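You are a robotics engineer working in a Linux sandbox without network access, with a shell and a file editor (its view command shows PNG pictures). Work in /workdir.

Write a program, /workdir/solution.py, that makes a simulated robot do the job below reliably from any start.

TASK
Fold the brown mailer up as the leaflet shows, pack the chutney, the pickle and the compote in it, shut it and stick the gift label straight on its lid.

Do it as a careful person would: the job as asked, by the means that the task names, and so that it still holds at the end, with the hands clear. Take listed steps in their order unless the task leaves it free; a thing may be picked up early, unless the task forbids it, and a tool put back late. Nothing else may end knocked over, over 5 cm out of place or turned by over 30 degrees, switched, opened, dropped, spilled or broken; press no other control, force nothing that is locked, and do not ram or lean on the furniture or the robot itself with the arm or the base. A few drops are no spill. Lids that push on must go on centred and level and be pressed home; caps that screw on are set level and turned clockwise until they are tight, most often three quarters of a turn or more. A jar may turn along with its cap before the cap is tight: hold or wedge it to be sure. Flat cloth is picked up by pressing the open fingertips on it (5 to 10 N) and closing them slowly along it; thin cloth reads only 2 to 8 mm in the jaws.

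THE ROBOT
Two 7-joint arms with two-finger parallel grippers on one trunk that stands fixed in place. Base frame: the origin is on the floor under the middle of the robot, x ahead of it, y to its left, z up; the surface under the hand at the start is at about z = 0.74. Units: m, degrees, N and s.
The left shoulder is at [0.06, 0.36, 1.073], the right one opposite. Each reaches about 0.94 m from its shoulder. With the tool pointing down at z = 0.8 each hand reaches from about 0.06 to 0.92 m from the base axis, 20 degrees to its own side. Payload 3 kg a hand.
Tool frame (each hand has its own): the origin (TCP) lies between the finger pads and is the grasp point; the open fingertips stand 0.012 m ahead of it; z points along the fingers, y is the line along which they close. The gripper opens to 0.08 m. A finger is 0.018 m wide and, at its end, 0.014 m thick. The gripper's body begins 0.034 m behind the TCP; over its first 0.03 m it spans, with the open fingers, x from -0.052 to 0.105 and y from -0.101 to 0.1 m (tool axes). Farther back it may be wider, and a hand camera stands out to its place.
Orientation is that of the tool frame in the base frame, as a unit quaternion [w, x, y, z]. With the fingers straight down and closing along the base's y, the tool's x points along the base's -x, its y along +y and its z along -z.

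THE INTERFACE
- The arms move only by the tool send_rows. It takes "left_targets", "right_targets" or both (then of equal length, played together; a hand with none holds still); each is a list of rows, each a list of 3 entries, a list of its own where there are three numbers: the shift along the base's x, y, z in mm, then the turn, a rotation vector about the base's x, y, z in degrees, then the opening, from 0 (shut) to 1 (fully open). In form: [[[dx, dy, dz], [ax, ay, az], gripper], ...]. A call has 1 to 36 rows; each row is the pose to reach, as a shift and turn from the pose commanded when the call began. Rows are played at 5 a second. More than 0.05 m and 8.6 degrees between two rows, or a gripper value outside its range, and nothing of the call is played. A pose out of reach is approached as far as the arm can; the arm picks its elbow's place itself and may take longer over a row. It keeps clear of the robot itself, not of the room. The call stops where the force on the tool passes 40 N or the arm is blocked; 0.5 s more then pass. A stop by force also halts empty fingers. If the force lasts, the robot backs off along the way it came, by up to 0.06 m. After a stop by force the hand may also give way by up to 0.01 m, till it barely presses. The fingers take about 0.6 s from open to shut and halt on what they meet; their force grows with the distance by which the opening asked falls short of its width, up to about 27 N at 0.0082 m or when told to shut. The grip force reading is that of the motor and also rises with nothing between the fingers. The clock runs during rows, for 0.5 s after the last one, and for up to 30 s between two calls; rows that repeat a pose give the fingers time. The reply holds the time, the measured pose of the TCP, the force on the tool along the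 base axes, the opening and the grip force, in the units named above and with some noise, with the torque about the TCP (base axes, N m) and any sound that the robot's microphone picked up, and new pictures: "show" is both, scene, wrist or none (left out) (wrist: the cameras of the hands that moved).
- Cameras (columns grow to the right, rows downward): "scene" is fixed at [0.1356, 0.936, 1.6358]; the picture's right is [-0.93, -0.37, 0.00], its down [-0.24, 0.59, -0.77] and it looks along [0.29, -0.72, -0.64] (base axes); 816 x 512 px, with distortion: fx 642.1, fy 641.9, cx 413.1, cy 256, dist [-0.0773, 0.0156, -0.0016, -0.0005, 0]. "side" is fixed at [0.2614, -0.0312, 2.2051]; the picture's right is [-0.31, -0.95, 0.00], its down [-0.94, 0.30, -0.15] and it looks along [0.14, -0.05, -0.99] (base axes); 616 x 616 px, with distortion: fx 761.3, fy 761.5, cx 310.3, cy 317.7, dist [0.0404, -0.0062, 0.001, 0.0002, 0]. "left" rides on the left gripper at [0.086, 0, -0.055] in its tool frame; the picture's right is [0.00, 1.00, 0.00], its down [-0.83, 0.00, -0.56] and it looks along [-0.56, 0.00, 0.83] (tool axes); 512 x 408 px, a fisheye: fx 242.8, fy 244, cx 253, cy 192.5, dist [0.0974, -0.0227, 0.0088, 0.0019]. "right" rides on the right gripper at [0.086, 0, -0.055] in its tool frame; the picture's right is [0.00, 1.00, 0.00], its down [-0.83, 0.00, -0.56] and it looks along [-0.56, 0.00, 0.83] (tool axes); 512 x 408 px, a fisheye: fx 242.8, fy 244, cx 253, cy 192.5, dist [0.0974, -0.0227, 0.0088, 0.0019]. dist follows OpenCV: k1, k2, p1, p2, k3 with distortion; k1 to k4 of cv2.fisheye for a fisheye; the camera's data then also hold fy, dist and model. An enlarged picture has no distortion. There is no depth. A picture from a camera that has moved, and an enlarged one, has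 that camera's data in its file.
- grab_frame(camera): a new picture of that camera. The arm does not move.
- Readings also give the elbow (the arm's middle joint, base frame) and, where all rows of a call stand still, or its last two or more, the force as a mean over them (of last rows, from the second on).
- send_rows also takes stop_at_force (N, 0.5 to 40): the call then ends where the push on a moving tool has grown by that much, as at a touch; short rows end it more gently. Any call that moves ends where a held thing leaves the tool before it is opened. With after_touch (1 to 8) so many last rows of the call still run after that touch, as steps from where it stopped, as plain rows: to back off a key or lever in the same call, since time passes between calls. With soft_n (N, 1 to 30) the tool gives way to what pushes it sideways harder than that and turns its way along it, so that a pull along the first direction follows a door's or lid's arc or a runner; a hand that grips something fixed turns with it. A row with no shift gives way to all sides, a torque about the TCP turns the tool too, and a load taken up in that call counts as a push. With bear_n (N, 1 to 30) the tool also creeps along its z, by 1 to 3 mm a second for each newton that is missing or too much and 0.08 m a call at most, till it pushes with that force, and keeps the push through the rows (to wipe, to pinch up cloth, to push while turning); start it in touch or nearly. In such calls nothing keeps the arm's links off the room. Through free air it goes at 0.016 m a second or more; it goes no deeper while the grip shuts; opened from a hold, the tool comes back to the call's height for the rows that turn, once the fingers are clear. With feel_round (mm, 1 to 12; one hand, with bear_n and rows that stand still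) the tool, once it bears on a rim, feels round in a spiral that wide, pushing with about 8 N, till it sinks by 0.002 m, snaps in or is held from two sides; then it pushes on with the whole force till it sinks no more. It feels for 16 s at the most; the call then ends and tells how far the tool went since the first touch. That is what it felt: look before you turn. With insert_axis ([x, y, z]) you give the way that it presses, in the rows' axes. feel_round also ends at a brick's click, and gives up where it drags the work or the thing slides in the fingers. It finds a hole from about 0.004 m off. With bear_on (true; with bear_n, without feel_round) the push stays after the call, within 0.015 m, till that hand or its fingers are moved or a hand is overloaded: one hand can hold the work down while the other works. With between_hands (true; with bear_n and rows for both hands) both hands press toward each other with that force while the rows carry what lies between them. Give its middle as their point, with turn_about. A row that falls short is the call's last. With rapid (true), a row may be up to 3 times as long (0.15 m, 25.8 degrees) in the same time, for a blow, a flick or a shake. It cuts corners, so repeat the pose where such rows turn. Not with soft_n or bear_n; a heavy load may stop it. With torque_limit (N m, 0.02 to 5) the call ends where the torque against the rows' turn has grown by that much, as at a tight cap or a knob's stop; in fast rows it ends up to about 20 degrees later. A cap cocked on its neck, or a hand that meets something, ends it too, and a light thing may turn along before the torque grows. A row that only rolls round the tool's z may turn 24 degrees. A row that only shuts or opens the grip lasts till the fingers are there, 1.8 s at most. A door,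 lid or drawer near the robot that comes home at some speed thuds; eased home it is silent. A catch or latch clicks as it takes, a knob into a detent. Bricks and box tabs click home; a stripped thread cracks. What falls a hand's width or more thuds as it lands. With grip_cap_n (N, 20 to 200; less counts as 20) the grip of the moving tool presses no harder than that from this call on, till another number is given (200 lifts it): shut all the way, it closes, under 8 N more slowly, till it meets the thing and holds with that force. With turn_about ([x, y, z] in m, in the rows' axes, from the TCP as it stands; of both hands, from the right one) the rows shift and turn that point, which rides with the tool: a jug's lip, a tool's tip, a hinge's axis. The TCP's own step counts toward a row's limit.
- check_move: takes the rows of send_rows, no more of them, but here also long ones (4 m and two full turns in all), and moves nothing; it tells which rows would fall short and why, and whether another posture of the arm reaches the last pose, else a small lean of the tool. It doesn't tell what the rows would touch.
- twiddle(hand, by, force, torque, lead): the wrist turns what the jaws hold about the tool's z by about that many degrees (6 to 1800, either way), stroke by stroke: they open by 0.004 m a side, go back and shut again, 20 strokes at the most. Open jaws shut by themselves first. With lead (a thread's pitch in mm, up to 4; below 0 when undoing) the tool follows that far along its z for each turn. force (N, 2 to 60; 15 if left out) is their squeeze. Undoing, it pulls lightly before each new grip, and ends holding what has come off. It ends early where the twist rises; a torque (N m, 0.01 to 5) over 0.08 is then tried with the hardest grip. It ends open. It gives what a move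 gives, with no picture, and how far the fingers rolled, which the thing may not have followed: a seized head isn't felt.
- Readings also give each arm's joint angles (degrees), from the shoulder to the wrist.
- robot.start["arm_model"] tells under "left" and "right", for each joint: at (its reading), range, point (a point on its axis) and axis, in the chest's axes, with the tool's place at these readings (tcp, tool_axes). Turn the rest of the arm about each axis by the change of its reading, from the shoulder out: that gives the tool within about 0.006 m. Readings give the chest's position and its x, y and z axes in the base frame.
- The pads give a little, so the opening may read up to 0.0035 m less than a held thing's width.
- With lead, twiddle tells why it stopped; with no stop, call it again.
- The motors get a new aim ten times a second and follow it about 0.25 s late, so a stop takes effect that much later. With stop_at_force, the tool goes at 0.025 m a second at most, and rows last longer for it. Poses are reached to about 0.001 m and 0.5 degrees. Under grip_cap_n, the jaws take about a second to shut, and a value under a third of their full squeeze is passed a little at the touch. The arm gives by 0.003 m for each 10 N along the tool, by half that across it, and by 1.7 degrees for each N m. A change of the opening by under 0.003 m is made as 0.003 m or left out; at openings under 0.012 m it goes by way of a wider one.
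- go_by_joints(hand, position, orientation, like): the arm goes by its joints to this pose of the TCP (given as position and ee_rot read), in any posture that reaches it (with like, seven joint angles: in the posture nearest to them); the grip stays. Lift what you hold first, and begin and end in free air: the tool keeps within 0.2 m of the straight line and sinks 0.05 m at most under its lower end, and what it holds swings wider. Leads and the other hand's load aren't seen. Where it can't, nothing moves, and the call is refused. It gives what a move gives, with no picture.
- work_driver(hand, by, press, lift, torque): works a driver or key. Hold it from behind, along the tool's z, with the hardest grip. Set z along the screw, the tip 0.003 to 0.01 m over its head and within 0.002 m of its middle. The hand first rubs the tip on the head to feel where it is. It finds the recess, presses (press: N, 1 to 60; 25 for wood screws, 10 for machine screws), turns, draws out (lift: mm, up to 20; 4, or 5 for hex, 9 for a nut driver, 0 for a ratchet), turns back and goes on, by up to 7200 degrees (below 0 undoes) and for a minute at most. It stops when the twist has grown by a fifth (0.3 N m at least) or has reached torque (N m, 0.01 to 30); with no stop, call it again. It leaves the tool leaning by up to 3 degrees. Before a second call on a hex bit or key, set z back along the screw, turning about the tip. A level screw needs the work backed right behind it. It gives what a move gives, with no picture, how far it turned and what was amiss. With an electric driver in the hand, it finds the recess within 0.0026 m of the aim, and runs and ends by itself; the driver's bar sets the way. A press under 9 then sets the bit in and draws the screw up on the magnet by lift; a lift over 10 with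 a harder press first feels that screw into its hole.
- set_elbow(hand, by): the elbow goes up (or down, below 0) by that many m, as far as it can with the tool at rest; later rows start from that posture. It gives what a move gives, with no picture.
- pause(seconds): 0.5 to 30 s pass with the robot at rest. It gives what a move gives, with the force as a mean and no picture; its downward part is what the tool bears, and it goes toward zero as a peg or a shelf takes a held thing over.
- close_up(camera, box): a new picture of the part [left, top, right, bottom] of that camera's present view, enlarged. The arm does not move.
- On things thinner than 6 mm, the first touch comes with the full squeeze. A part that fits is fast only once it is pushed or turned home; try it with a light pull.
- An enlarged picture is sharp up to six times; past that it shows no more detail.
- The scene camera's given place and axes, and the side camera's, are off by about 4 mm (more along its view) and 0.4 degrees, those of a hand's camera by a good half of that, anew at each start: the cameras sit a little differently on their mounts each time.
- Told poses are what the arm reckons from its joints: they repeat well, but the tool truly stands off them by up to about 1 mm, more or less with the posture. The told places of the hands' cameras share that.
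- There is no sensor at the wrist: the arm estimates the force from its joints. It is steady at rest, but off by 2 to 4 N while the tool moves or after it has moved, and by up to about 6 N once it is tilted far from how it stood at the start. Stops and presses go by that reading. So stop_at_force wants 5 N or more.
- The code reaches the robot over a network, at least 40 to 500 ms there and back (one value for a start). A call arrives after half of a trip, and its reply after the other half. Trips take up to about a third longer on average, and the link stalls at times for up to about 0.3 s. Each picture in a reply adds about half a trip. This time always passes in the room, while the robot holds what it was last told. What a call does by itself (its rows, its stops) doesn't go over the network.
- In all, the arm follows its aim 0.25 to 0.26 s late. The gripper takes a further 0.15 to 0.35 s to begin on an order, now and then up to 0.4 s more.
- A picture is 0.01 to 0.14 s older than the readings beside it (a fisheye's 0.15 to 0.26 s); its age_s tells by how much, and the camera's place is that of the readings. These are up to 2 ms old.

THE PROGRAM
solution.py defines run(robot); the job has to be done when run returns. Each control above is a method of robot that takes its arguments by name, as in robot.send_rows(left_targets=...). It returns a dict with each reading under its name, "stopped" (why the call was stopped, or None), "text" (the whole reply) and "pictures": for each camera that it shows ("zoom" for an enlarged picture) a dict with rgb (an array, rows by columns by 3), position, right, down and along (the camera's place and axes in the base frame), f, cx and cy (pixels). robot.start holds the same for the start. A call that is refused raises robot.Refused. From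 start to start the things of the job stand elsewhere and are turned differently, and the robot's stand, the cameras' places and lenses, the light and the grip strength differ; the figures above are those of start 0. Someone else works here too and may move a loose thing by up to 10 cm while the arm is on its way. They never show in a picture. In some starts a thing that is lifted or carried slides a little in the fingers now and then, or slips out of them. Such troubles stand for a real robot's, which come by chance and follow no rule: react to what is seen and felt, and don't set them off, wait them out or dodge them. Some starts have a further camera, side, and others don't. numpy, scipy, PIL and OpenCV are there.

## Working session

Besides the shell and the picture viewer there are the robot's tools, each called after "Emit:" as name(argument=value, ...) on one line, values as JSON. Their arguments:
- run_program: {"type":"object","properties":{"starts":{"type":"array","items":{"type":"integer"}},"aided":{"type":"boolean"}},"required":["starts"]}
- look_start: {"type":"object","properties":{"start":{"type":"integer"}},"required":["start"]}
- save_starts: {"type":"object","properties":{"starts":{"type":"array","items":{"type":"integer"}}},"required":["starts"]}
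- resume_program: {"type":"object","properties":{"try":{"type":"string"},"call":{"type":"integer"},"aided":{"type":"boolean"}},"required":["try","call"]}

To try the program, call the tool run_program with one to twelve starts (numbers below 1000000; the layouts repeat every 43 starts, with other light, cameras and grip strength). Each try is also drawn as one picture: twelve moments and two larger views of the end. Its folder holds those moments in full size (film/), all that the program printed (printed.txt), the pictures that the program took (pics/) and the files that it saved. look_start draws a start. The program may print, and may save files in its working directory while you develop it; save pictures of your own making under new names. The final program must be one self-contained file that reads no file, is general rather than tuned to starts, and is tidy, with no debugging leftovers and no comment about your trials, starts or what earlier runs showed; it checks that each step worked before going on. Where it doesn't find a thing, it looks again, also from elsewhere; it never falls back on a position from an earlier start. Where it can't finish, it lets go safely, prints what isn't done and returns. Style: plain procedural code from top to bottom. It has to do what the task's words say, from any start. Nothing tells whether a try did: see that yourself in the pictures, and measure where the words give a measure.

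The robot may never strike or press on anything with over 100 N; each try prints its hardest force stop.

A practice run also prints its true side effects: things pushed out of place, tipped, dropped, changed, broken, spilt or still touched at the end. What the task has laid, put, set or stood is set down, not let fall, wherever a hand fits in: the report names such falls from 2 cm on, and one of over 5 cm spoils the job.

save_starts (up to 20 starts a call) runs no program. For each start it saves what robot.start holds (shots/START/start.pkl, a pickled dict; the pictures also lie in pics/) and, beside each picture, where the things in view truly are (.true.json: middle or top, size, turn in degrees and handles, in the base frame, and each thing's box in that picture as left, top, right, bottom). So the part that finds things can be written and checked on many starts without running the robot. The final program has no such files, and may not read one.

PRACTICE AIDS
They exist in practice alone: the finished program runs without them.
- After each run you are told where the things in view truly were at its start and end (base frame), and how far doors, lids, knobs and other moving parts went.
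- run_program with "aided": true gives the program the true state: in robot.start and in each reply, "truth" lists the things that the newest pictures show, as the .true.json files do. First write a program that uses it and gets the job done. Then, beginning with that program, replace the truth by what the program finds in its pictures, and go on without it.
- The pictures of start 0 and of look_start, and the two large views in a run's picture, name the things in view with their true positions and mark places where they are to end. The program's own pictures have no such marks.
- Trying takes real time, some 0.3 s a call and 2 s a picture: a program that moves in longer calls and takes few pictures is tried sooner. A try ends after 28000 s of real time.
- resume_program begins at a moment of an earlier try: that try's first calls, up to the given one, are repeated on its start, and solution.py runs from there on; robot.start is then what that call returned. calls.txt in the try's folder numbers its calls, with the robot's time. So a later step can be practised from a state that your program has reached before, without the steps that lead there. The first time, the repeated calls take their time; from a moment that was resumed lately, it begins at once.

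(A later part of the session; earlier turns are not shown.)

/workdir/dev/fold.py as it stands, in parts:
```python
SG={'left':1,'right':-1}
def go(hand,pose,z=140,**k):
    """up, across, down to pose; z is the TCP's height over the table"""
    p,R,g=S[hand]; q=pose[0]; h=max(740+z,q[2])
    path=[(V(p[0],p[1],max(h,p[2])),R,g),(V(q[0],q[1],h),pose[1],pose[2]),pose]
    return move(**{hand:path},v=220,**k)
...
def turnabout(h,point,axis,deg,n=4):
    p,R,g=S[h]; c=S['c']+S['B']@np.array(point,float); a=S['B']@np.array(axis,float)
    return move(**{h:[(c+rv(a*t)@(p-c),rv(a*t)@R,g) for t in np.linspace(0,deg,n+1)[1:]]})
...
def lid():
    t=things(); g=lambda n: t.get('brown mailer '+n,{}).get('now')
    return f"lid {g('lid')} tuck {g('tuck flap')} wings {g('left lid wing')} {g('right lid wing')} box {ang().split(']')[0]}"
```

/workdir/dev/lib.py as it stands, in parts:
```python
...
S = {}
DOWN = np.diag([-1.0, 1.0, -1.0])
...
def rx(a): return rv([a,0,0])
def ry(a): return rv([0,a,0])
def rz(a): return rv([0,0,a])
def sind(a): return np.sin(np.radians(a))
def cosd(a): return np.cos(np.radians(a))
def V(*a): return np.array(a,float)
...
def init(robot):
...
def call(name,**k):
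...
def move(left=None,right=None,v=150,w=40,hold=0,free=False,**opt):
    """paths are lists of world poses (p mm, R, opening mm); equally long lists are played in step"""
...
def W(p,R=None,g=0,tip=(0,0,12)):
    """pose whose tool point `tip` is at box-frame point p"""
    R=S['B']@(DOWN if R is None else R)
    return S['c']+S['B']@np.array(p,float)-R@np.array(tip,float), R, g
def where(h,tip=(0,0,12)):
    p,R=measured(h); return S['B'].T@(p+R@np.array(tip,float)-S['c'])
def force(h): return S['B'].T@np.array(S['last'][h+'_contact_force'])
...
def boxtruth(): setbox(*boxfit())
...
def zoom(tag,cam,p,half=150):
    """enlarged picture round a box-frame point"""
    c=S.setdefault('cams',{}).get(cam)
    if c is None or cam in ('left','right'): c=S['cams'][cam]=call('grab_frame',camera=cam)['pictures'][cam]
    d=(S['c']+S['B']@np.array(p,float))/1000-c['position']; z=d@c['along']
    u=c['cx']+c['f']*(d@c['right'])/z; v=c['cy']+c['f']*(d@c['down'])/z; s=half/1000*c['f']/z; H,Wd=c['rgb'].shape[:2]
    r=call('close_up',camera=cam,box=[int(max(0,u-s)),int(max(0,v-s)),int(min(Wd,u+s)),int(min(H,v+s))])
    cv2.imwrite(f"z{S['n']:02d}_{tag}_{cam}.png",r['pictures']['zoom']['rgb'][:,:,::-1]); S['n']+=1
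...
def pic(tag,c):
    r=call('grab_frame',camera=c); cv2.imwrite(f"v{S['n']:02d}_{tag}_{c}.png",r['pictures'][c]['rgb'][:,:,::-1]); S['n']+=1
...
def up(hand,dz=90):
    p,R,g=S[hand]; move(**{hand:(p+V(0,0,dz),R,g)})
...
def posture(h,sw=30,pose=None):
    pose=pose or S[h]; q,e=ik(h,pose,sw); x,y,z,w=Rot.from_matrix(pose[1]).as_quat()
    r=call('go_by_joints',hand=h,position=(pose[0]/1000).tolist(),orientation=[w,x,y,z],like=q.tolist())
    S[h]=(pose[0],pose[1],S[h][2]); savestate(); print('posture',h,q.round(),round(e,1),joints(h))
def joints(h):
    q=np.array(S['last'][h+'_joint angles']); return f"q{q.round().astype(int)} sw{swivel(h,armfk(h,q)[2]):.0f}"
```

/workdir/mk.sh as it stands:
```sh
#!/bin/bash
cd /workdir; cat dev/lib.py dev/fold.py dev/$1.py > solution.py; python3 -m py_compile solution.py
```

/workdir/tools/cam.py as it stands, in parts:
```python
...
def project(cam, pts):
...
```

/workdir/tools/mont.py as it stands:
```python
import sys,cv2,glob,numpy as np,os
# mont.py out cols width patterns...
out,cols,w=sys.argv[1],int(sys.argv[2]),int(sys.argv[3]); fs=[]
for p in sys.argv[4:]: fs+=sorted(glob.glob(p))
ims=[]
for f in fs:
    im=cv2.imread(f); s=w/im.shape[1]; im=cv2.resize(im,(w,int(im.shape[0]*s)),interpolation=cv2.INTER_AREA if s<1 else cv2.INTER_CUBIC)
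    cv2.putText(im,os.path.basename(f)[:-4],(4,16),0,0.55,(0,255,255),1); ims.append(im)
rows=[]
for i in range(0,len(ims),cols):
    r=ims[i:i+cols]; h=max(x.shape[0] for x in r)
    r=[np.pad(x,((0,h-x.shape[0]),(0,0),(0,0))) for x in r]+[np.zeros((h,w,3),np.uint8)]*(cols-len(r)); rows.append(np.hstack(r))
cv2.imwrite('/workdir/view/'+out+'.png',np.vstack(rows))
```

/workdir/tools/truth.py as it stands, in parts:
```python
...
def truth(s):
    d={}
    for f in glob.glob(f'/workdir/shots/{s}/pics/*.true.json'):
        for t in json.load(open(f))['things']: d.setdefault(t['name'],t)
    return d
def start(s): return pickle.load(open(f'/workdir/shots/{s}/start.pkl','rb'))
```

View /workdir/view/m.png

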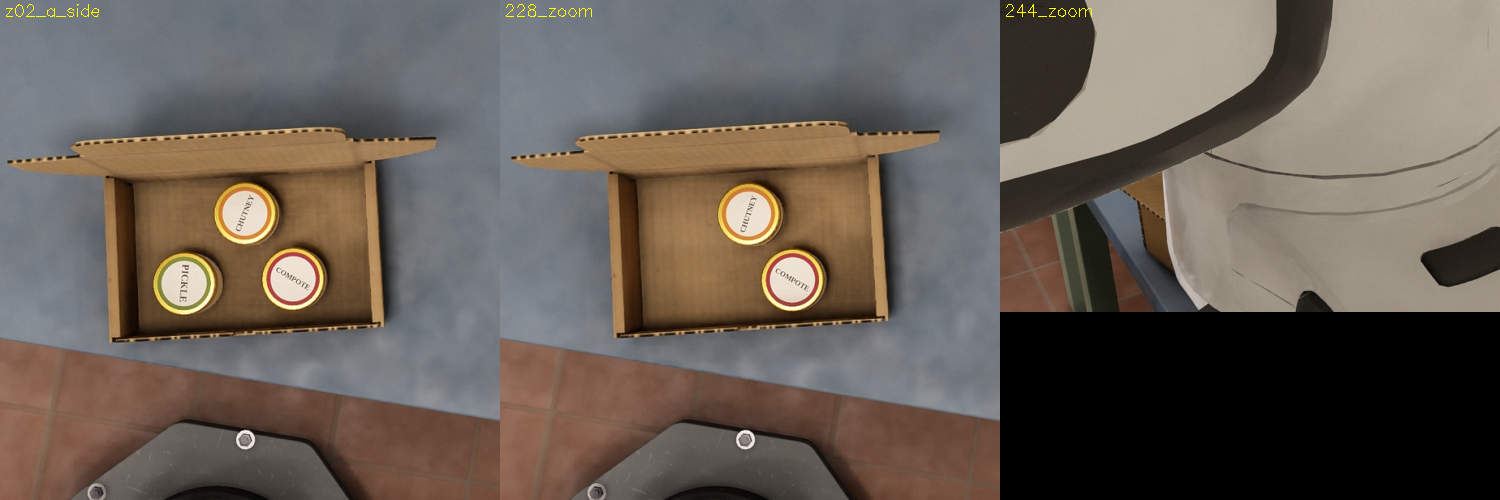

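```bash
cd /workdir
cat >> dev/fold.py <<'EOF'
def sidepose(h,x,y,z,g,outer=False):
    """hand level, from its own side; (x,y) is the front finger's tip corner"""
    sg=SG[h]; return W((x,sg*y,z),rx(-sg*90)@rz(90*sg)@DOWN,g,(0,sg*(g/2+(14 if outer else 0)),12))
def toppose(h,x,z,g,lean=0,outer=False,y=20):
    sg=SG[h]; return W((x,sg*y,z),ry(lean)@rz(90*sg)@DOWN,g,(0,sg*(g/2+(14 if outer else 0)),12))
def wing(h):
    def at(a,r,g,outer): return sidepose(h,66.5-r*sind(a)+1.5*cosd(a),97+r*cosd(a)+1.5*sind(a),155,g,outer)
    posture(h,10,sidepose(h,95,260,230,S[h][2],True))
    move(**{h:[sidepose(h,95,200,155,60,True),sidepose(h,95,142,155,60,True)]}); print(joints(h))
    move(**{h:[at(a,47,60,True) for a in range(0,91,15)]},v=80); print('half',force(h),lid())
    move(**{h:[at(a,r,g,False) for a,r,g in ((100,35,60),(115,37,55),(130,38,48),(145,38,38),(160,38,26),(170,38,14))]+[sidepose(h,66.5,59,155,0)]},v=80,hold=3); print('flat',force(h),S['last'][h+'_opening'],lid())
def unwing(h):
    move(**{h:[sidepose(h,66.5-g/2,59,155,g) for g in (30,60)]},hold=1); move(**{h:[sidepose(h,36,200,155,60),sidepose(h,36,260,230,60)]}); print('wing rest',lid())
def tuckin(h,lean=50,top=111):
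    def at(a,r,g,outer): return toppose(h,66.5-r*sind(a)+1.5*cosd(a),200.5+r*cosd(a)+1.5*sind(a),g,lean,outer)
    move(**{h:[toppose(h,110,310,70,lean,True),toppose(h,90,245,70,lean,True)]}); print(joints(h))
    move(**{h:[at(a,45,70,True) for a in (0,15,30,45)]+[at(a,38,70,False) for a in (55,70,85,100,top)]},v=80); print('tuck',force(h),lid())
    g=(38*sind(top)+1.5-1.5*cosd(top))/cosd(lean); move(**{h:at(top,38,g,False)},hold=2); print('claw',g,force(h),lid())
EOF
cat > dev/e26.py <<'EOF'
def run(robot):
    init(robot); call('grab_frame',camera='side'); boxtruth(); zoom('a','side',(66,0,170),140); print(lid())
    go('left',toppose('left',66.5-35,235,70),z=310); move(left=toppose('left',66.5,235,0),hold=3); f0=force('left'); move(left=toppose('left',66.5,231,0),v=20); print('hold',force('left')-f0,lid())
    wing('right'); f0=force('right'); move(right=sidepose('right',66.5,59,151,0),v=20); print(force('right')-f0)
    pic('a','side')
    move(left=toppose('left',66.5-25,235,50),hold=2); up('left',80); move(left=toppose('left',66.5-25,315,50,y=260)); zoom('a','side',(66,0,170),140)
    wing('left'); unwing('left')
    posture('left',30,toppose('left',110,310,60,50,True,y=200)); tuckin('left'); unwing('right'); zoom('a','side',(0,0,100),140)
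    for i in range(6):
        turnabout('left',(66.5,0,70.5),(0,-1,0),11,2); print(force('left'),lid(),joints('left'))
    zoom('a','right',(0,0,100),140); pic('b','scene')
EOF
./mk.sh e26
```

```text
(no output)
```

Emit:
resume_program(try="062_start12", call=185, aided=true)

```text
start 12: the program ran to its end; ended at 433 s after 38 calls; force stops 0; side effects: jam box lid is still touched; jam box flap is still touched; picture: runs/064_start12/film.png
truly, at the start (base frame, m): brown mailer middle [0.461, -0.05, 0.741], turned -81.0 degrees; chutney middle [0.749, 0.117, 0.762], turned -11.0 degrees; brown mailer inside top [0.465, -0.05, 0.743], turned -81.0 degrees; pickle middle [0.563, 0.342, 0.762], turned -173.0 degrees; compote middle [0.644, 0.242, 0.762], turned -111.0 degrees; gift label middle [0.583, -0.459, 0.815], turned -76.0 degrees; brown mailer left inner wall middle [0.426, 0.165, 0.742], turned to 0.0 degrees (shut 90.0, open 0.0); brown mailer left back ear middle [0.538, 0.099, 0.742], turned to 0.0 degrees (shut 90.0, open 0.0); brown mailer left wall top middle [0.432, 0.128, 0.742], turned to 0.0 degrees (shut 90.0, open 0.0); brown mailer left outer wall middle [0.438, 0.091, 0.742], turned to 0.0 degrees (shut 90.0, open 0.0); brown mailer right wall top middle [0.491, -0.229, 0.742], turned to 0.0 degrees (shut 90.0, open 0.0); brown mailer right outer wall middle [0.485, -0.191, 0.742], turned to 0.0 degrees (shut 90.0, open 0.0); brown mailer right inner wall middle [0.497, -0.265, 0.742], turned to 0.0 degrees (shut 90.0, open 0.0); brown mailer left lid wing middle [0.64, 0.104, 0.742], turned to 0.0 degrees (shut 90.0, open 0.0); brown mailer right front ear middle [0.385, -0.2, 0.741], turned to 0.0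 degrees (shut 90.0, open 0.0); brown mailer right back ear middle [0.582, -0.167, 0.742], turned to 0.0 degrees (shut 90.0, open 0.0)
truly, at the end (base frame, m): brown mailer middle [0.473, -0.05, 0.741], turned -77.0 degrees; chutney middle [0.499, -0.044, 0.765], turned -9.0 degrees; brown mailer inside top [0.477, -0.049, 0.743], turned -77.0 degrees; pickle middle [0.568, 0.348, 0.762], turned -178.0 degrees; compote middle [0.45, -0.089, 0.765], turned -112.0 degrees; gift label middle [0.583, -0.459, 0.815], turned -76.0 degrees; brown mailer tuck flap middle [0.418, -0.063, 0.841], turned to 103.4 degrees (shut 90.0, open 0.0); brown mailer lid middle [0.481, -0.048, 0.841], turned to 60.9 degrees (shut 90.0, open 0.0); brown mailer front wall middle [0.409, -0.065, 0.776], turned to 90.3 degrees (shut 90.0, open 0.0); brown mailer left lid wing middle [0.447, 0.042, 0.819], turned to 93.9 degrees (shut 90.0, open 0.0); brown mailer left wall top middle [0.449, 0.053, 0.811], turned to 87.4 degrees (shut 90.0, open 0.0); brown mailer right lid wing middle [0.489, -0.14, 0.819], turned to 103.2 degrees (shut 90.0, open 0.0); brown mailer left outer wall middle [0.449, 0.056, 0.776], turned to 89.6 degrees (shut 90.0, open 0.0); brown mailer back wall middle [0.537, -0.035, 0.776], turned to 91.1 degrees (shut 90.0, open 0.0); brown mailer right wall top middle [0.497, -0.152, 0.811], turned to 88.8 degrees (shut 90.0, open 0.0); brown mailer right front ear middle [0.462, -0.16, 0.775], turned to 89.6 degrees (shut 90.0, open 0.0)
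truly, parts that move: brown mailer left inner wall turns from 90 (shut) to 0 (open) degrees: 0 at the start, 0 to 92 on the way, 92 at the end; brown mailer left back ear turns from 90 (shut) to 0 (open) degrees: 0 at the start, 0 to 89.6 on the way, 89.6 at the end; brown mailer left wall top turns from 90 (shut) to 0 (open) degrees: 0 at the start, 0 to 87.6 on the way, 87.4 at the end; brown mailer left outer wall turns from 90 (shut) to 0 (open) degrees: 0 at the start, 0 to 89.6 on the way, 89.6 at the end; brown mailer right wall top turns from 90 (shut) to 0 (open) degrees: 0 at the start, 0 to 89 on the way, 88.8 at the end; brown mailer right outer wall turns from 90 (shut) to 0 (open) degrees: 0 at the start, 0 to 89.6 on the way, 89.6 at the end; brown mailer right inner wall turns from 90 (shut) to 0 (open) degrees: 0 at the start, 0 to 90.5 on the way, 90.5 at the end; brown mailer left lid wing turns from 90 (shut) to 0 (open) degrees: 0 at the start, -1.4 to 172 on the way, 93.9 at the end
resume match 1.5444441502636699
lid None tuck None wings -1.4 -0.8 box [0.0 0.0 0.0 t0
hold [0.1 2.3 9. ] lid 0.6 tuck -0.4 wings -1.4 -0.8 box [0.2 0.3 0.0 t0
posture right [-24.  46.  14.  89.  64. 102.  45.] 0.0 q[-23  46  13  89  64 103  46] sw10
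q[-16  48  17  99  68  90  37] sw12
half [-0.  -1.4  0. ] lid 0.1 tuck -0.2 wings -1.4 88.8 box [0.1 0.1 0.0 t0
flat [-5.1 -2.8  1.9] 0.0072 lid 0.4 tuck 0.5 wings -1.4 172.0 box [1.1 -0.1 0.0 t0
[-1.8 -1.2 11.8]
posture left [-45.  18.  35. 139.  87.  80.  26.] 0.0 q[-46  18  35 140  87  80  26] sw10
q[-30  36  36 130  96  67  16] sw21
half [ 0.6  2.5 -1.6] lid 0.8 tuck 0.8 wings 92.2 172.0 box [2.9 2.7 -0.3 t0
flat [ 1.   8.  -1.1] 0.0078 lid 0.4 tuck 0.8 wings 172.0 172.0 box [3.7 2.4 -0.8 t0
wing rest lid 0.5 tuck 0.8 wings 94.0 172.0 box [4.8 3.3 -1.0 t0
posture left [  6.  31.   7.  84.  18. 111. 116.] 5.3 q[  6  31   8  84  17 111 117] sw4
  SHORT ['left hand out of reach, approached as far as the arm can: row 7 (row 7: joint 7 at its end (1 is at the shoulder); short by 0.021 m and 0.0 degrees)']
q[ 45  68 -67  43  81 138 119] sw-61
tuck [ 1.7 -2.2  5.4] lid 2.5 tuck 105.1 wings 94.0 172.0 box [4.0 3.1 0.3 t0
claw 58.360814001230416 [ 4.3 -2.2  0.9] lid 0.7 tuck 106.8 wings 94.0 172.0 box [4.0 3.1 0.3 t0
wing rest lid 1.0 tuck 106.7 wings 94.0 103.5 box [4.1 3.1 0.2 t0
[-0.1 -2.6  3.6] lid 11.0 tuck 106.9 wings 93.9 103.4 box [3.6 2.5 0.3 t0 q[ 83  68 -78  90  76 117 102] sw-66
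[-0.5 -1.   3.1] lid 21.1 tuck 106.7 wings 93.9 103.4 box [2.7 2.4 0.1 t0 q[ 95  69 -82 100  76 107 101] sw-68
[-2.3 -0.8  3. ] lid 31.7 tuck 108.1 wings 93.9 103.3 box [2.7 2.4 0.1 t0 q[106  73 -86 110  79  97 101] sw-73
[-0.4  1.   2.9] lid 42.7 tuck 107.2 wings 93.9 103.3 box [3.3 2.3 0.3 t0 q[115  78 -87 117  82  88 102] sw-78
[-1.5  0.6  3. ] lid 54.1 tuck 104.4 wings 93.9 103.3 box [5.3 2.1 0.2 t0 q[123  82 -86 122  85  77 104] sw-81
[ 1.6  0.6 12. ] lid 60.9 tuck 103.4 wings 93.9 103.2 box [6.0 2.0 0.2 t0 q[129  83 -81 126  85  63 108] sw-80
```

```bash
cd /workdir; sed -n '185,225p' runs/064_start12/calls.txt | tr '\n' ';'; python3 tools/mont.py m 3 500 "runs/064_start12/z*" "runs/064_start12/v*"
```

```text
185 369.2 s close_up;186 369.5 s grab_frame;187 369.7 s grab_frame;188 369.9 s close_up;189 376.5 s send_rows;190 378.7 s send_rows;191 379.7 s send_rows;192 383.7 s go_by_joints;193 385.5 s send_rows;194 387.8 s send_rows;195 390.4 s send_rows;196 391.2 s send_rows;197 391.3 s grab_frame;198 393.1 s send_rows;199 394.4 s send_rows;200 396.6 s send_rows;201 396.7 s close_up;202 399.5 s go_by_joints;203 401.8 s send_rows;204 404.2 s send_rows;205 406.9 s send_rows;206 409.2 s send_rows;207 411.8 s send_rows;208 415.1 s go_by_joints;209 417.6 s send_rows;210 420.9 s send_rows;211 422.2 s send_rows;212 423.6 s send_rows;213 426.1 s send_rows;214 426.2 s close_up;215 427.3 s send_rows;216 428.4 s send_rows;217 429.4 s send_rows;218 430.4 s send_rows;219 431.5 s send_rows;220 432.5 s send_rows;221 432.6 s grab_frame;222 432.8 s close_up;223 433.0 s grab_frame;
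```

View /workdir/view/m.png

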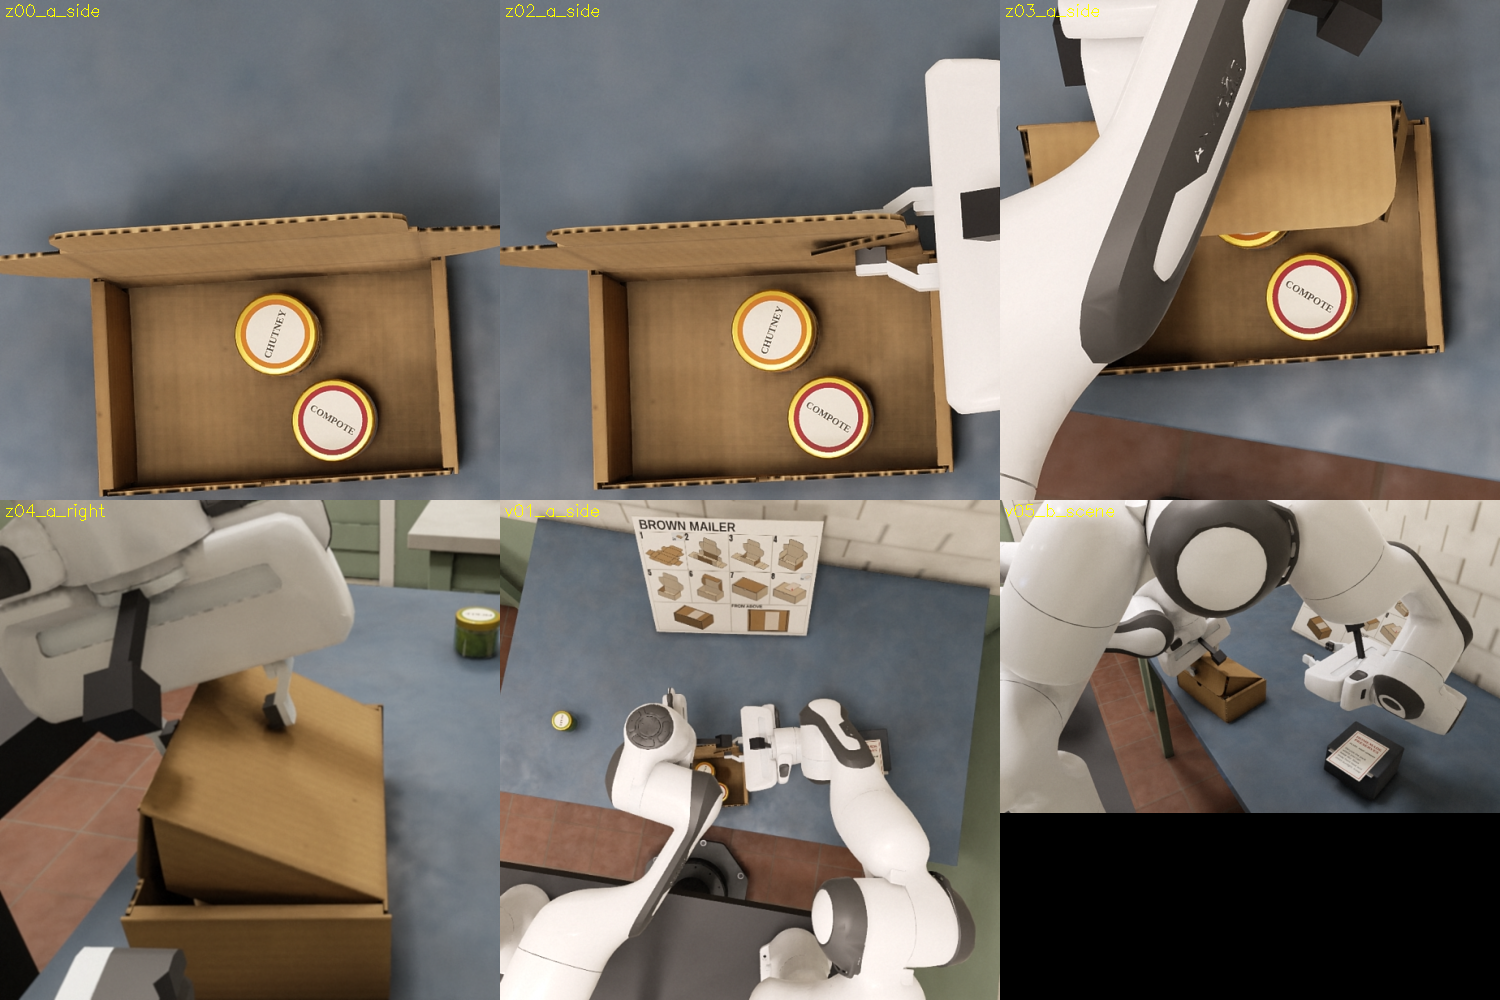

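```bash
cd /workdir; python3 - <<'EOF'
s=open('dev/fold.py').read()
s=s.replace("""def toppose(h,x,z,g,lean=0,outer=False,y=20):
    sg=SG[h]; return W((x,sg*y,z),ry(lean)@rz(90*sg)@DOWN,g,(0,sg*(g/2+(14 if outer else 0)),12))""","""def toppose(h,x,z,g,lean=0,outer=False,y=0):
    sg=SG[h]; return W((x,sg*y,z),ry(lean)@rz(-90)@DOWN,g,(0,-(g/2+(14 if outer else 0)),12))
def clawat(h,lam,tau,rho,lean,extra=0):
    \"\"\"front finger on the tuck, back finger on the lid; lean is taken with the lid upright\"\"\"
    a=V(-rho*sind(tau)+1.5*cosd(tau),130+rho*cosd(tau)+1.5*sind(tau)); g=(1.5-a[0])/cosd(lean)
    q=V(66.5+a[0]*cosd(lam)-a[1]*sind(lam),70.5+a[0]*sind(lam)+a[1]*cosd(lam))
    return toppose(h,*q,g,lean-lam)""")
s=s.replace("def tuckin(h,lean=50,top=111):","def tuckin(h,lean=50,top=118):")
open('dev/fold.py','w').write(s)
EOF
cat > dev/e27.py <<'EOF'
def run(robot):
    init(robot); call('grab_frame',camera='side'); boxtruth(); zoom('a','side',(66,0,170),140); print(lid())
    posture('left',30,toppose('left',110,310,60,50,True,y=200)); tuckin('left'); unwing('right'); zoom('a','right',(0,0,100),140)
    move(left=[clawat('left',a,118,38,50) for a in np.linspace(0,55,8)]); print(force('left'),lid(),joints('left'))
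    for a in (60,65,70):
        move(left=clawat('left',a,118,38,50),v=60); print(force('left'),lid(),joints('left'))
    zoom('a','right',(0,0,100),140)
    b=where('left',(0,S['left'][2]/2,12)); s=np.hypot(b[0]-66.5,b[2]-70.5); print('s',s)
    def back(a,s,lean,g): return W((66.5-s*sind(a)+1.5*cosd(a),0,70.5+s*cosd(a)+1.5*sind(a)),ry(lean)@rz(-90)@DOWN,g,(0,g/2,12))
    for a,ds,lean,g in ((72,3,-18,70),(76,8,-12,80),(82,12,-6,80),(87,16,0,80),(90,16,0,80),(92,16,0,80),(94,16,0,80)):
        r=move(left=back(a,s+ds,lean,g),v=60,hold=1); print(a,force('left'),lid())
        if r['stopped']: break
    zoom('a','right',(0,0,100),140)
    up('left',60); print(lid()); call('pause',seconds=10); print(lid()); zoom('a','right',(0,0,100),140)
EOF
./mk.sh e27
```

```text
(no output)
```

Emit:
resume_program(try="064_start12", call=207, aided=true)

```text
start 12: the program ran to its end; ended at 453 s after 30 calls; force stops 0; side effects: none; picture: runs/065_start12/film.png
truly, at the start (base frame, m): brown mailer middle [0.461, -0.05, 0.741], turned -81.0 degrees; chutney middle [0.749, 0.117, 0.762], turned -11.0 degrees; brown mailer inside top [0.465, -0.05, 0.743], turned -81.0 degrees; pickle middle [0.563, 0.342, 0.762], turned -173.0 degrees; compote middle [0.644, 0.242, 0.762], turned -111.0 degrees; gift label middle [0.583, -0.459, 0.815], turned -76.0 degrees; brown mailer left inner wall middle [0.426, 0.165, 0.742], turned to 0.0 degrees (shut 90.0, open 0.0); brown mailer left back ear middle [0.538, 0.099, 0.742], turned to 0.0 degrees (shut 90.0, open 0.0); brown mailer left wall top middle [0.432, 0.128, 0.742], turned to 0.0 degrees (shut 90.0, open 0.0); brown mailer left outer wall middle [0.438, 0.091, 0.742], turned to 0.0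 degrees (shut 90.0, open 0.0); brown mailer right wall top middle [0.491, -0.229, 0.742], turned to 0.0 degrees (shut 90.0, open 0.0); brown mailer right outer wall middle [0.485, -0.191, 0.742], turned to 0.0 degrees (shut 90.0, open 0.0); brown mailer right inner wall middle [0.497, -0.265, 0.742], turned to 0.0 degrees (shut 90.0, open 0.0); brown mailer left lid wing middle [0.64, 0.104, 0.742], turned to 0.0 degrees (shut 90.0, open 0.0); brown mailer right front ear middle [0.385, -0.2, 0.741], turned to 0.0 degrees (shut 90.0, open 0.0); brown mailer right back ear middle [0.582, -0.167, 0.742], turned to 0.0 degrees (shut 90.0, open 0.0)
truly, at the end (base frame, m): brown mailer middle [0.467, -0.05, 0.741], turned -77.0 degrees; chutney middle [0.491, -0.043, 0.765], turned -9.0 degrees; brown mailer inside top [0.471, -0.049, 0.743], turned -77.0 degrees; pickle middle [0.568, 0.348, 0.762], turned -178.0 degrees; compote middle [0.442, -0.088, 0.765], turned -112.0 degrees; gift label middle [0.583, -0.459, 0.815], turned -76.0 degrees; brown mailer lid middle [0.467, -0.05, 0.808], turned to 91.0 degrees (shut 90.0, open 0.0); brown mailer front wall middle [0.401, -0.065, 0.776], turned to 89.3 degrees (shut 90.0, open 0.0); brown mailer tuck flap middle [0.404, -0.064, 0.775], turned to 88.7 degrees (shut 90.0, open 0.0); brown mailer left wall top middle [0.444, 0.053, 0.811], turned to 87.4 degrees (shut 90.0, open 0.0); brown mailer right wall top middle [0.49, -0.153, 0.811], turned to 88.8 degrees (shut 90.0, open 0.0); brown mailer right lid wing middle [0.487, -0.139, 0.783], turned to 103.2 degrees (shut 90.0, open 0.0); brown mailer left lid wing middle [0.446, 0.043, 0.782], turned to 93.8 degrees (shut 90.0, open 0.0); brown mailer left front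 ear middle [0.408, 0.044, 0.775], turned to 89.6 degrees (shut 90.0, open 0.0); brown mailer right front ear middle [0.454, -0.161, 0.775], turned to 89.6 degrees (shut 90.0, open 0.0); brown mailer left inner wall middle [0.444, 0.049, 0.777], turned to 92.0 degrees (shut 90.0, open 0.0)
truly, parts that move: brown mailer left inner wall turns from 90 (shut) to 0 (open) degrees: 0 at the start, 0 to 92 on the way, 92 at the end; brown mailer left back ear turns from 90 (shut) to 0 (open) degrees: 0 at the start, 0 to 89.6 on the way, 89.6 at the end; brown mailer left wall top turns from 90 (shut) to 0 (open) degrees: 0 at the start, 0 to 87.6 on the way, 87.4 at the end; brown mailer left outer wall turns from 90 (shut) to 0 (open) degrees: 0 at the start, 0 to 89.6 on the way, 89.6 at the end; brown mailer right wall top turns from 90 (shut) to 0 (open) degrees: 0 at the start, 0 to 89 on the way, 88.8 at the end; brown mailer right outer wall turns from 90 (shut) to 0 (open) degrees: 0 at the start, 0 to 89.6 on the way, 89.6 at the end; brown mailer right inner wall turns from 90 (shut) to 0 (open) degrees: 0 at the start, 0 to 90.6 on the way, 90.6 at the end; brown mailer left lid wing turns from 90 (shut) to 0 (open) degrees: 0 at the start, -1.4 to 172 on the way, 93.8 at the end
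resume match 0.24142135623735017
lid 0.5 tuck 0.8 wings 94.0 172.0 box [0.0 0.0 0.0 t0
posture left [-22.  42.  47.  82.   0. 110. -50.] 0.0 q[-22  42  47  81   0 110 -50] sw30
  SHORT ['left hand out of reach, approached as far as the arm can: row 7 (row 7: the arm is stretched; short by 0.026 m and 0.0 degrees)']
q[ 11  69  43  28  -1 125 -36] sw41
tuck [ 0.  -0.9  6.2] lid 2.1 tuck 113.4 wings 94.0 172.0 box [0.3 0.8 0.3 t0
claw 55.626796991707515 [-0.8 -1.6  2.4] lid 1.4 tuck 115.0 wings 94.0 172.0 box [1.2 0.8 0.0 t0
wing rest lid 1.2 tuck 114.7 wings 94.0 109.5 box [1.3 0.7 0.2 t0
[-1.   0.3  2.1] lid 53.9 tuck 113.0 wings 93.9 103.4 box [4.2 -0.0 0.3 t0 q[ 14  25  32 124 -31  36  -9] sw13
[0.1 1.9 2.3] lid 59.1 tuck 111.8 wings 93.8 103.3 box [5.2 -0.2 0.3 t0 q[ 18  25  28 125 -38  33  -1] sw11
[-1.3  2.1  3.3] lid 64.6 tuck 110.1 wings 93.8 103.2 box [6.2 -0.1 -0.1 t0 q[ 24  24  24 126 -47  32   8] sw10
[-1.7  2.7  3.1] lid 69.5 tuck 108.1 wings 93.8 103.2 box [8.2 -0.5 -0.1 t0 q[ 28  25  20 126 -56  31  16] sw8
s 70.61034770349247
72 [-1.2  1.8 -0.3] lid 72.0 tuck 102.3 wings 93.8 103.2 box [3.5 -0.2 -0.1 t0
76 [2.2 0.8 1.7] lid 73.5 tuck 101.7 wings 93.8 103.2 box [-1.1 -0.6 0.8 t0
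82 [1.2 1.4 1.9] lid 79.7 tuck 98.3 wings 93.8 103.2 box [-4.0 -0.0 0.8 t0
87 [ 2.1 -0.   2.4] lid 84.8 tuck 94.6 wings 93.8 103.2 box [-5.1 -0.1 1.1 t0
90 [-0.7  0.7  3.6] lid 88.4 tuck 91.3 wings 93.8 103.2 box [-5.1 -0.1 1.1 t0
92 [-0.7  1.4  3.2] lid 90.1 tuck 89.6 wings 93.8 103.2 box [-5.1 -0.1 1.1 t0
94 [-1.9  2.5  7.4] lid 91.0 tuck 88.7 wings 93.8 103.2 box [-5.1 -0.1 1.1 t0
lid 91.0 tuck 88.7 wings 93.8 103.2 box [-5.1 -0.1 1.1 t0
lid 91.0 tuck 88.7 wings 93.8 103.2 box [-5.1 -0.1 1.1 t0
```

```bash
cd /workdir
tail -3 runs/065_start12/calls.txt; cat shots/12/pics/*side.true.json | python3 -c "
import sys,json
j=json.load(sys.stdin)
print(type(j), j.keys() if isinstance(j,dict) else '')
for t in (j['things'] if isinstance(j,dict) else j):
    if 'mailer' not in t['name'] or 'inside' in t['name']: print(t)
"; cat tools/cam.py tools/truth.py; grep -l goal shots/*/pics/*.true.json | wc -l
```

```text
235 452.2 s pause
236 452.3 s grab_frame
237 452.5 s close_up
<class 'dict'> dict_keys(['time_s', 'things'])
{'name': 'chutney', 'centre': [0.749, 0.117, 0.762], 'size': [0.052, 0.052, 0.045], 'yaw': -11.0, 'tilt': 0, 'foot_top_z': [0.74, 0.785], 'box': [186, 196, 213, 225]}
{'name': 'brown mailer inside', 'top': [0.465, -0.05, 0.743], 'size': [0.172, 0.106], 'yaw': -81.0}
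{'name': 'pickle', 'centre': [0.563, 0.342, 0.762], 'size': [0.052, 0.052, 0.045], 'yaw': -173.0, 'tilt': 0, 'foot_top_z': [0.74, 0.785]}
{'name': 'compote', 'centre': [0.644, 0.242, 0.762], 'size': [0.052, 0.052, 0.045], 'yaw': -111.0, 'tilt': 0, 'foot_top_z': [0.74, 0.785], 'box': [120, 234, 150, 261]}
{'name': 'gift label', 'centre': [0.583, -0.459, 0.815], 'size': [0.076, 0.114, 0.0], 'yaw': -76.0, 'tilt': 0, 'foot_top_z': [0.814, 0.816], 'box': [432, 295, 474, 352]}
import numpy as np, cv2
def project(cam, pts):
    pts=np.asarray(pts,float); d=pts-np.asarray(cam['position'])
    x=d@np.asarray(cam['right']); y=d@np.asarray(cam['down']); z=d@np.asarray(cam['along'])
    k=cam.get('dist'); fy=cam.get('fy',cam['f'])
    if cam.get('model')=='fisheye':
        r=np.hypot(x,y); t=np.arctan2(r,z); t2=t*t
        s=t*(1+t2*(k[0]+t2*(k[1]+t2*(k[2]+t2*k[3]))))/np.maximum(r,1e-9)
        u,v=x*s,y*s
    else:
        u,v=x/z,y/z
        if k is not None:
            r2=u*u+v*v; g=1+r2*(k[0]+r2*(k[1]+r2*k[4]))
            u,v=u*g+2*k[2]*u*v+k[3]*(r2+2*u*u), v*g+k[2]*(r2+2*v*v)+2*k[3]*u*v
    return np.stack([cam['cx']+cam['f']*u, cam['cy']+fy*v],-1)
def ortho(cam, c, yaw, xr, yr, z, res):
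    xs=np.arange(xr[1],xr[0],-res); ys=np.arange(yr[1],yr[0],-res)
    X,Y=np.meshgrid(xs,ys,indexing='ij'); a=np.radians(yaw)
    P=np.stack([c[0]+X*np.cos(a)-Y*np.sin(a), c[1]+X*np.sin(a)+Y*np.cos(a), np.full_like(X,z)],-1)
    uv=project(cam,P).astype(np.float32)
    return cv2.remap(cam['rgb'],uv[...,0],uv[...,1],cv2.INTER_CUBIC)
import json,glob,pickle
def truth(s):
    d={}
    for f in glob.glob(f'/workdir/shots/{s}/pics/*.true.json'):
        for t in json.load(open(f))['things']: d.setdefault(t['name'],t)
    return d
def start(s): return pickle.load(open(f'/workdir/shots/{s}/start.pkl','rb'))
0
```

```bash
cd /workdir; cat > /tmp/lf.py <<'EOF'
import sys; sys.path.insert(0,'/workdir/tools')
from truth import *; from cam import *
import numpy as np, cv2
out=[]
for s in range(24):
    st=start(s); c=st['pictures']['side']; im=c['rgb']
    # leaflet: bright blob near x=.9
    t=truth(s)
    uv=project(c,[[0.9,0,0.8]])[0]
    out.append(cv2.putText(np.ascontiguousarray(im[max(0,0):260,100:520,::-1]),str(s),(5,20),0,0.7,(0,255,255),2))
cv2.imwrite('/workdir/view/m.png',np.vstack([np.hstack(out[i:i+4]) for i in range(0,24,4)]))
for s in range(43):
    t=truth(s); l=t.get('gift label'); f=t.get('label feeder'); m=t['brown mailer']
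    print(s,l and (l['centre'],l['yaw'],l['size']),f and (np.round(np.array(f['centre'])-l['centre'],3)[:2].tolist()),'box',m['centre'][:2],m['yaw']+90)
EOF
python3 /tmp/lf.py
```

```text
0 ([0.458, -0.481, 0.815], -94.0, [0.076, 0.114, 0.0]) [0.026, -0.002] box [0.431, -0.148] -20.0
1 ([0.705, -0.357, 0.815], -72.0, [0.076, 0.114, 0.0]) [0.025, 0.008] box [0.453, -0.102] 6.0
2 ([0.435, -0.367, 0.815], -70.0, [0.076, 0.114, 0.0]) None box [0.429, 0.069] 19.0
3 ([0.698, -0.33, 0.815], -81.0, [0.076, 0.114, 0.0]) None box [0.506, -0.067] 34.0
4 ([0.663, -0.473, 0.815], -57.0, [0.076, 0.114, 0.0]) None box [0.453, -0.19] 21.0
5 ([0.602, -0.409, 0.815], -122.0, [0.076, 0.114, 0.0]) None box [0.416, -0.031] -8.0
6 ([0.535, -0.333, 0.815], -61.0, [0.076, 0.114, 0.0]) [0.022, 0.012] box [0.485, 0.149] -23.0
7 ([0.484, -0.5, 0.815], -71.0, [0.076, 0.114, 0.0]) [0.024, 0.009] box [0.427, -0.15] 21.0
8 ([0.663, -0.291, 0.815], -122.0, [0.076, 0.114, 0.0]) [0.022, -0.014] box [0.527, -0.015] -6.0
9 ([0.633, -0.328, 0.815], -101.0, [0.076, 0.114, 0.0]) [0.026, -0.004] box [0.377, -0.046] 15.0
10 ([0.6, -0.333, 0.815], -80.0, [0.076, 0.114, 0.0]) [0.025, 0.005] box [0.464, 0.03] -10.0
11 ([0.608, -0.358, 0.815], -111.0, [0.076, 0.114, 0.0]) None box [0.522, 0.047] -15.0
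12 ([0.583, -0.459, 0.815], -76.0, [0.076, 0.114, 0.0]) None box [0.461, -0.05] 9.0
13 ([0.683, -0.342, 0.815], -119.0, [0.076, 0.114, 0.0]) [0.023, -0.012] box [0.495, -0.06] -25.0
14 ([0.509, -0.304, 0.815], -124.0, [0.076, 0.114, 0.0]) None box [0.409, 0.019] 18.0
15 ([0.626, -0.436, 0.815], -126.0, [0.076, 0.114, 0.0]) [0.021, -0.015] box [0.522, -0.123] 23.0
16 ([0.658, -0.447, 0.815], -75.0, [0.076, 0.114, 0.0]) None box [0.378, -0.093] -11.0
17 ([0.649, -0.197, 0.815], -56.0, [0.076, 0.114, 0.0]) None box [0.394, 0.037] 7.0
18 ([0.603, -0.486, 0.815], -72.0, [0.076, 0.114, 0.0]) [0.024, 0.008] box [0.538, -0.155] -6.0
19 ([0.763, -0.293, 0.815], -78.0, [0.076, 0.114, 0.0]) None box [0.48, 0.062] 2.0
20 ([0.5, -0.28, 0.815], -82.0, [0.076, 0.114, 0.0]) [0.026, 0.004] box [0.396, 0.033] -1.0
21 ([0.69, -0.319, 0.815], -90.0, [0.076, 0.114, 0.0]) [0.026, 0.001] box [0.48, -0.053] 5.0
22 ([0.519, -0.395, 0.815], -51.0, [0.076, 0.114, 0.0]) [0.02, 0.017] box [0.417, -0.013] -5.0
23 ([0.693, -0.358, 0.815], -122.0, [0.076, 0.114, 0.0]) [0.022, -0.014] box [0.462, -0.092] -11.0
24 ([0.578, -0.42, 0.815], -64.0, [0.076, 0.114, 0.0]) [0.023, 0.011] box [0.372, -0.148] -14.0
25 ([0.558, -0.47, 0.815], -71.0, [0.076, 0.114, 0.0]) [0.024, 0.008] box [0.44, -0.019] -31.0
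26 ([0.711, -0.304, 0.815], -78.0, [0.076, 0.114, 0.0]) [0.025, 0.005] box [0.485, -0.004] -10.0
27 ([0.705, -0.345, 0.815], -115.0, [0.076, 0.114, 0.0]) None box [0.475, -0.078] 0.0
28 ([0.673, -0.348, 0.815], -129.0, [0.076, 0.114, 0.0]) None box [0.456, -0.024] -26.0
29 ([0.757, -0.349, 0.815], -102.0, [0.076, 0.114, 0.0]) None box [0.514, 0.015] -4.0
30 ([0.71, -0.456, 0.815], -115.0, [0.076, 0.114, 0.0]) None box [0.521, -0.065] -20.0
31 ([0.422, -0.424, 0.815], -98.0, [0.076, 0.114, 0.0]) None box [0.465, -0.1] -10.0
32 ([0.604, -0.302, 0.815], -100.0, [0.076, 0.114, 0.0]) None box [0.403, 0.001] 13.0
33 ([0.487, -0.341, 0.815], -63.0, [0.076, 0.114, 0.0]) [0.024, 0.011] box [0.388, 0.074] -6.0
34 ([0.643, -0.432, 0.815], -125.0, [0.076, 0.114, 0.0]) None box [0.423, -0.053] 8.0
35 ([0.661, -0.456, 0.815], -119.0, [0.076, 0.114, 0.0]) [0.023, -0.012] box [0.566, -0.125] -36.0
36 ([0.678, -0.351, 0.815], -112.0, [0.076, 0.114, 0.0]) [0.024, -0.01] box [0.482, -0.032] -25.0
37 ([0.436, -0.425, 0.815], -60.0, [0.076, 0.114, 0.0]) [0.023, 0.013] box [0.365, 0.042] 9.0
38 ([0.594, -0.354, 0.815], -83.0, [0.076, 0.114, 0.0]) None box [0.429, -0.021] 9.0
39 ([0.6, -0.307, 0.815], -51.0, [0.076, 0.114, 0.0]) [0.02, 0.016] box [0.375, 0.004] 4.0
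40 ([0.516, -0.438, 0.815], -111.0, [0.076, 0.114, 0.0]) [0.025, -0.009] box [0.464, -0.079] 20.0
41 ([0.829, -0.473, 0.815], -125.0, [0.076, 0.114, 0.0]) None box [0.555, -0.159] -20.0
42 ([0.705, -0.343, 0.815], -115.0, [0.076, 0.114, 0.0]) None box [0.456, -0.021] -17.0
```

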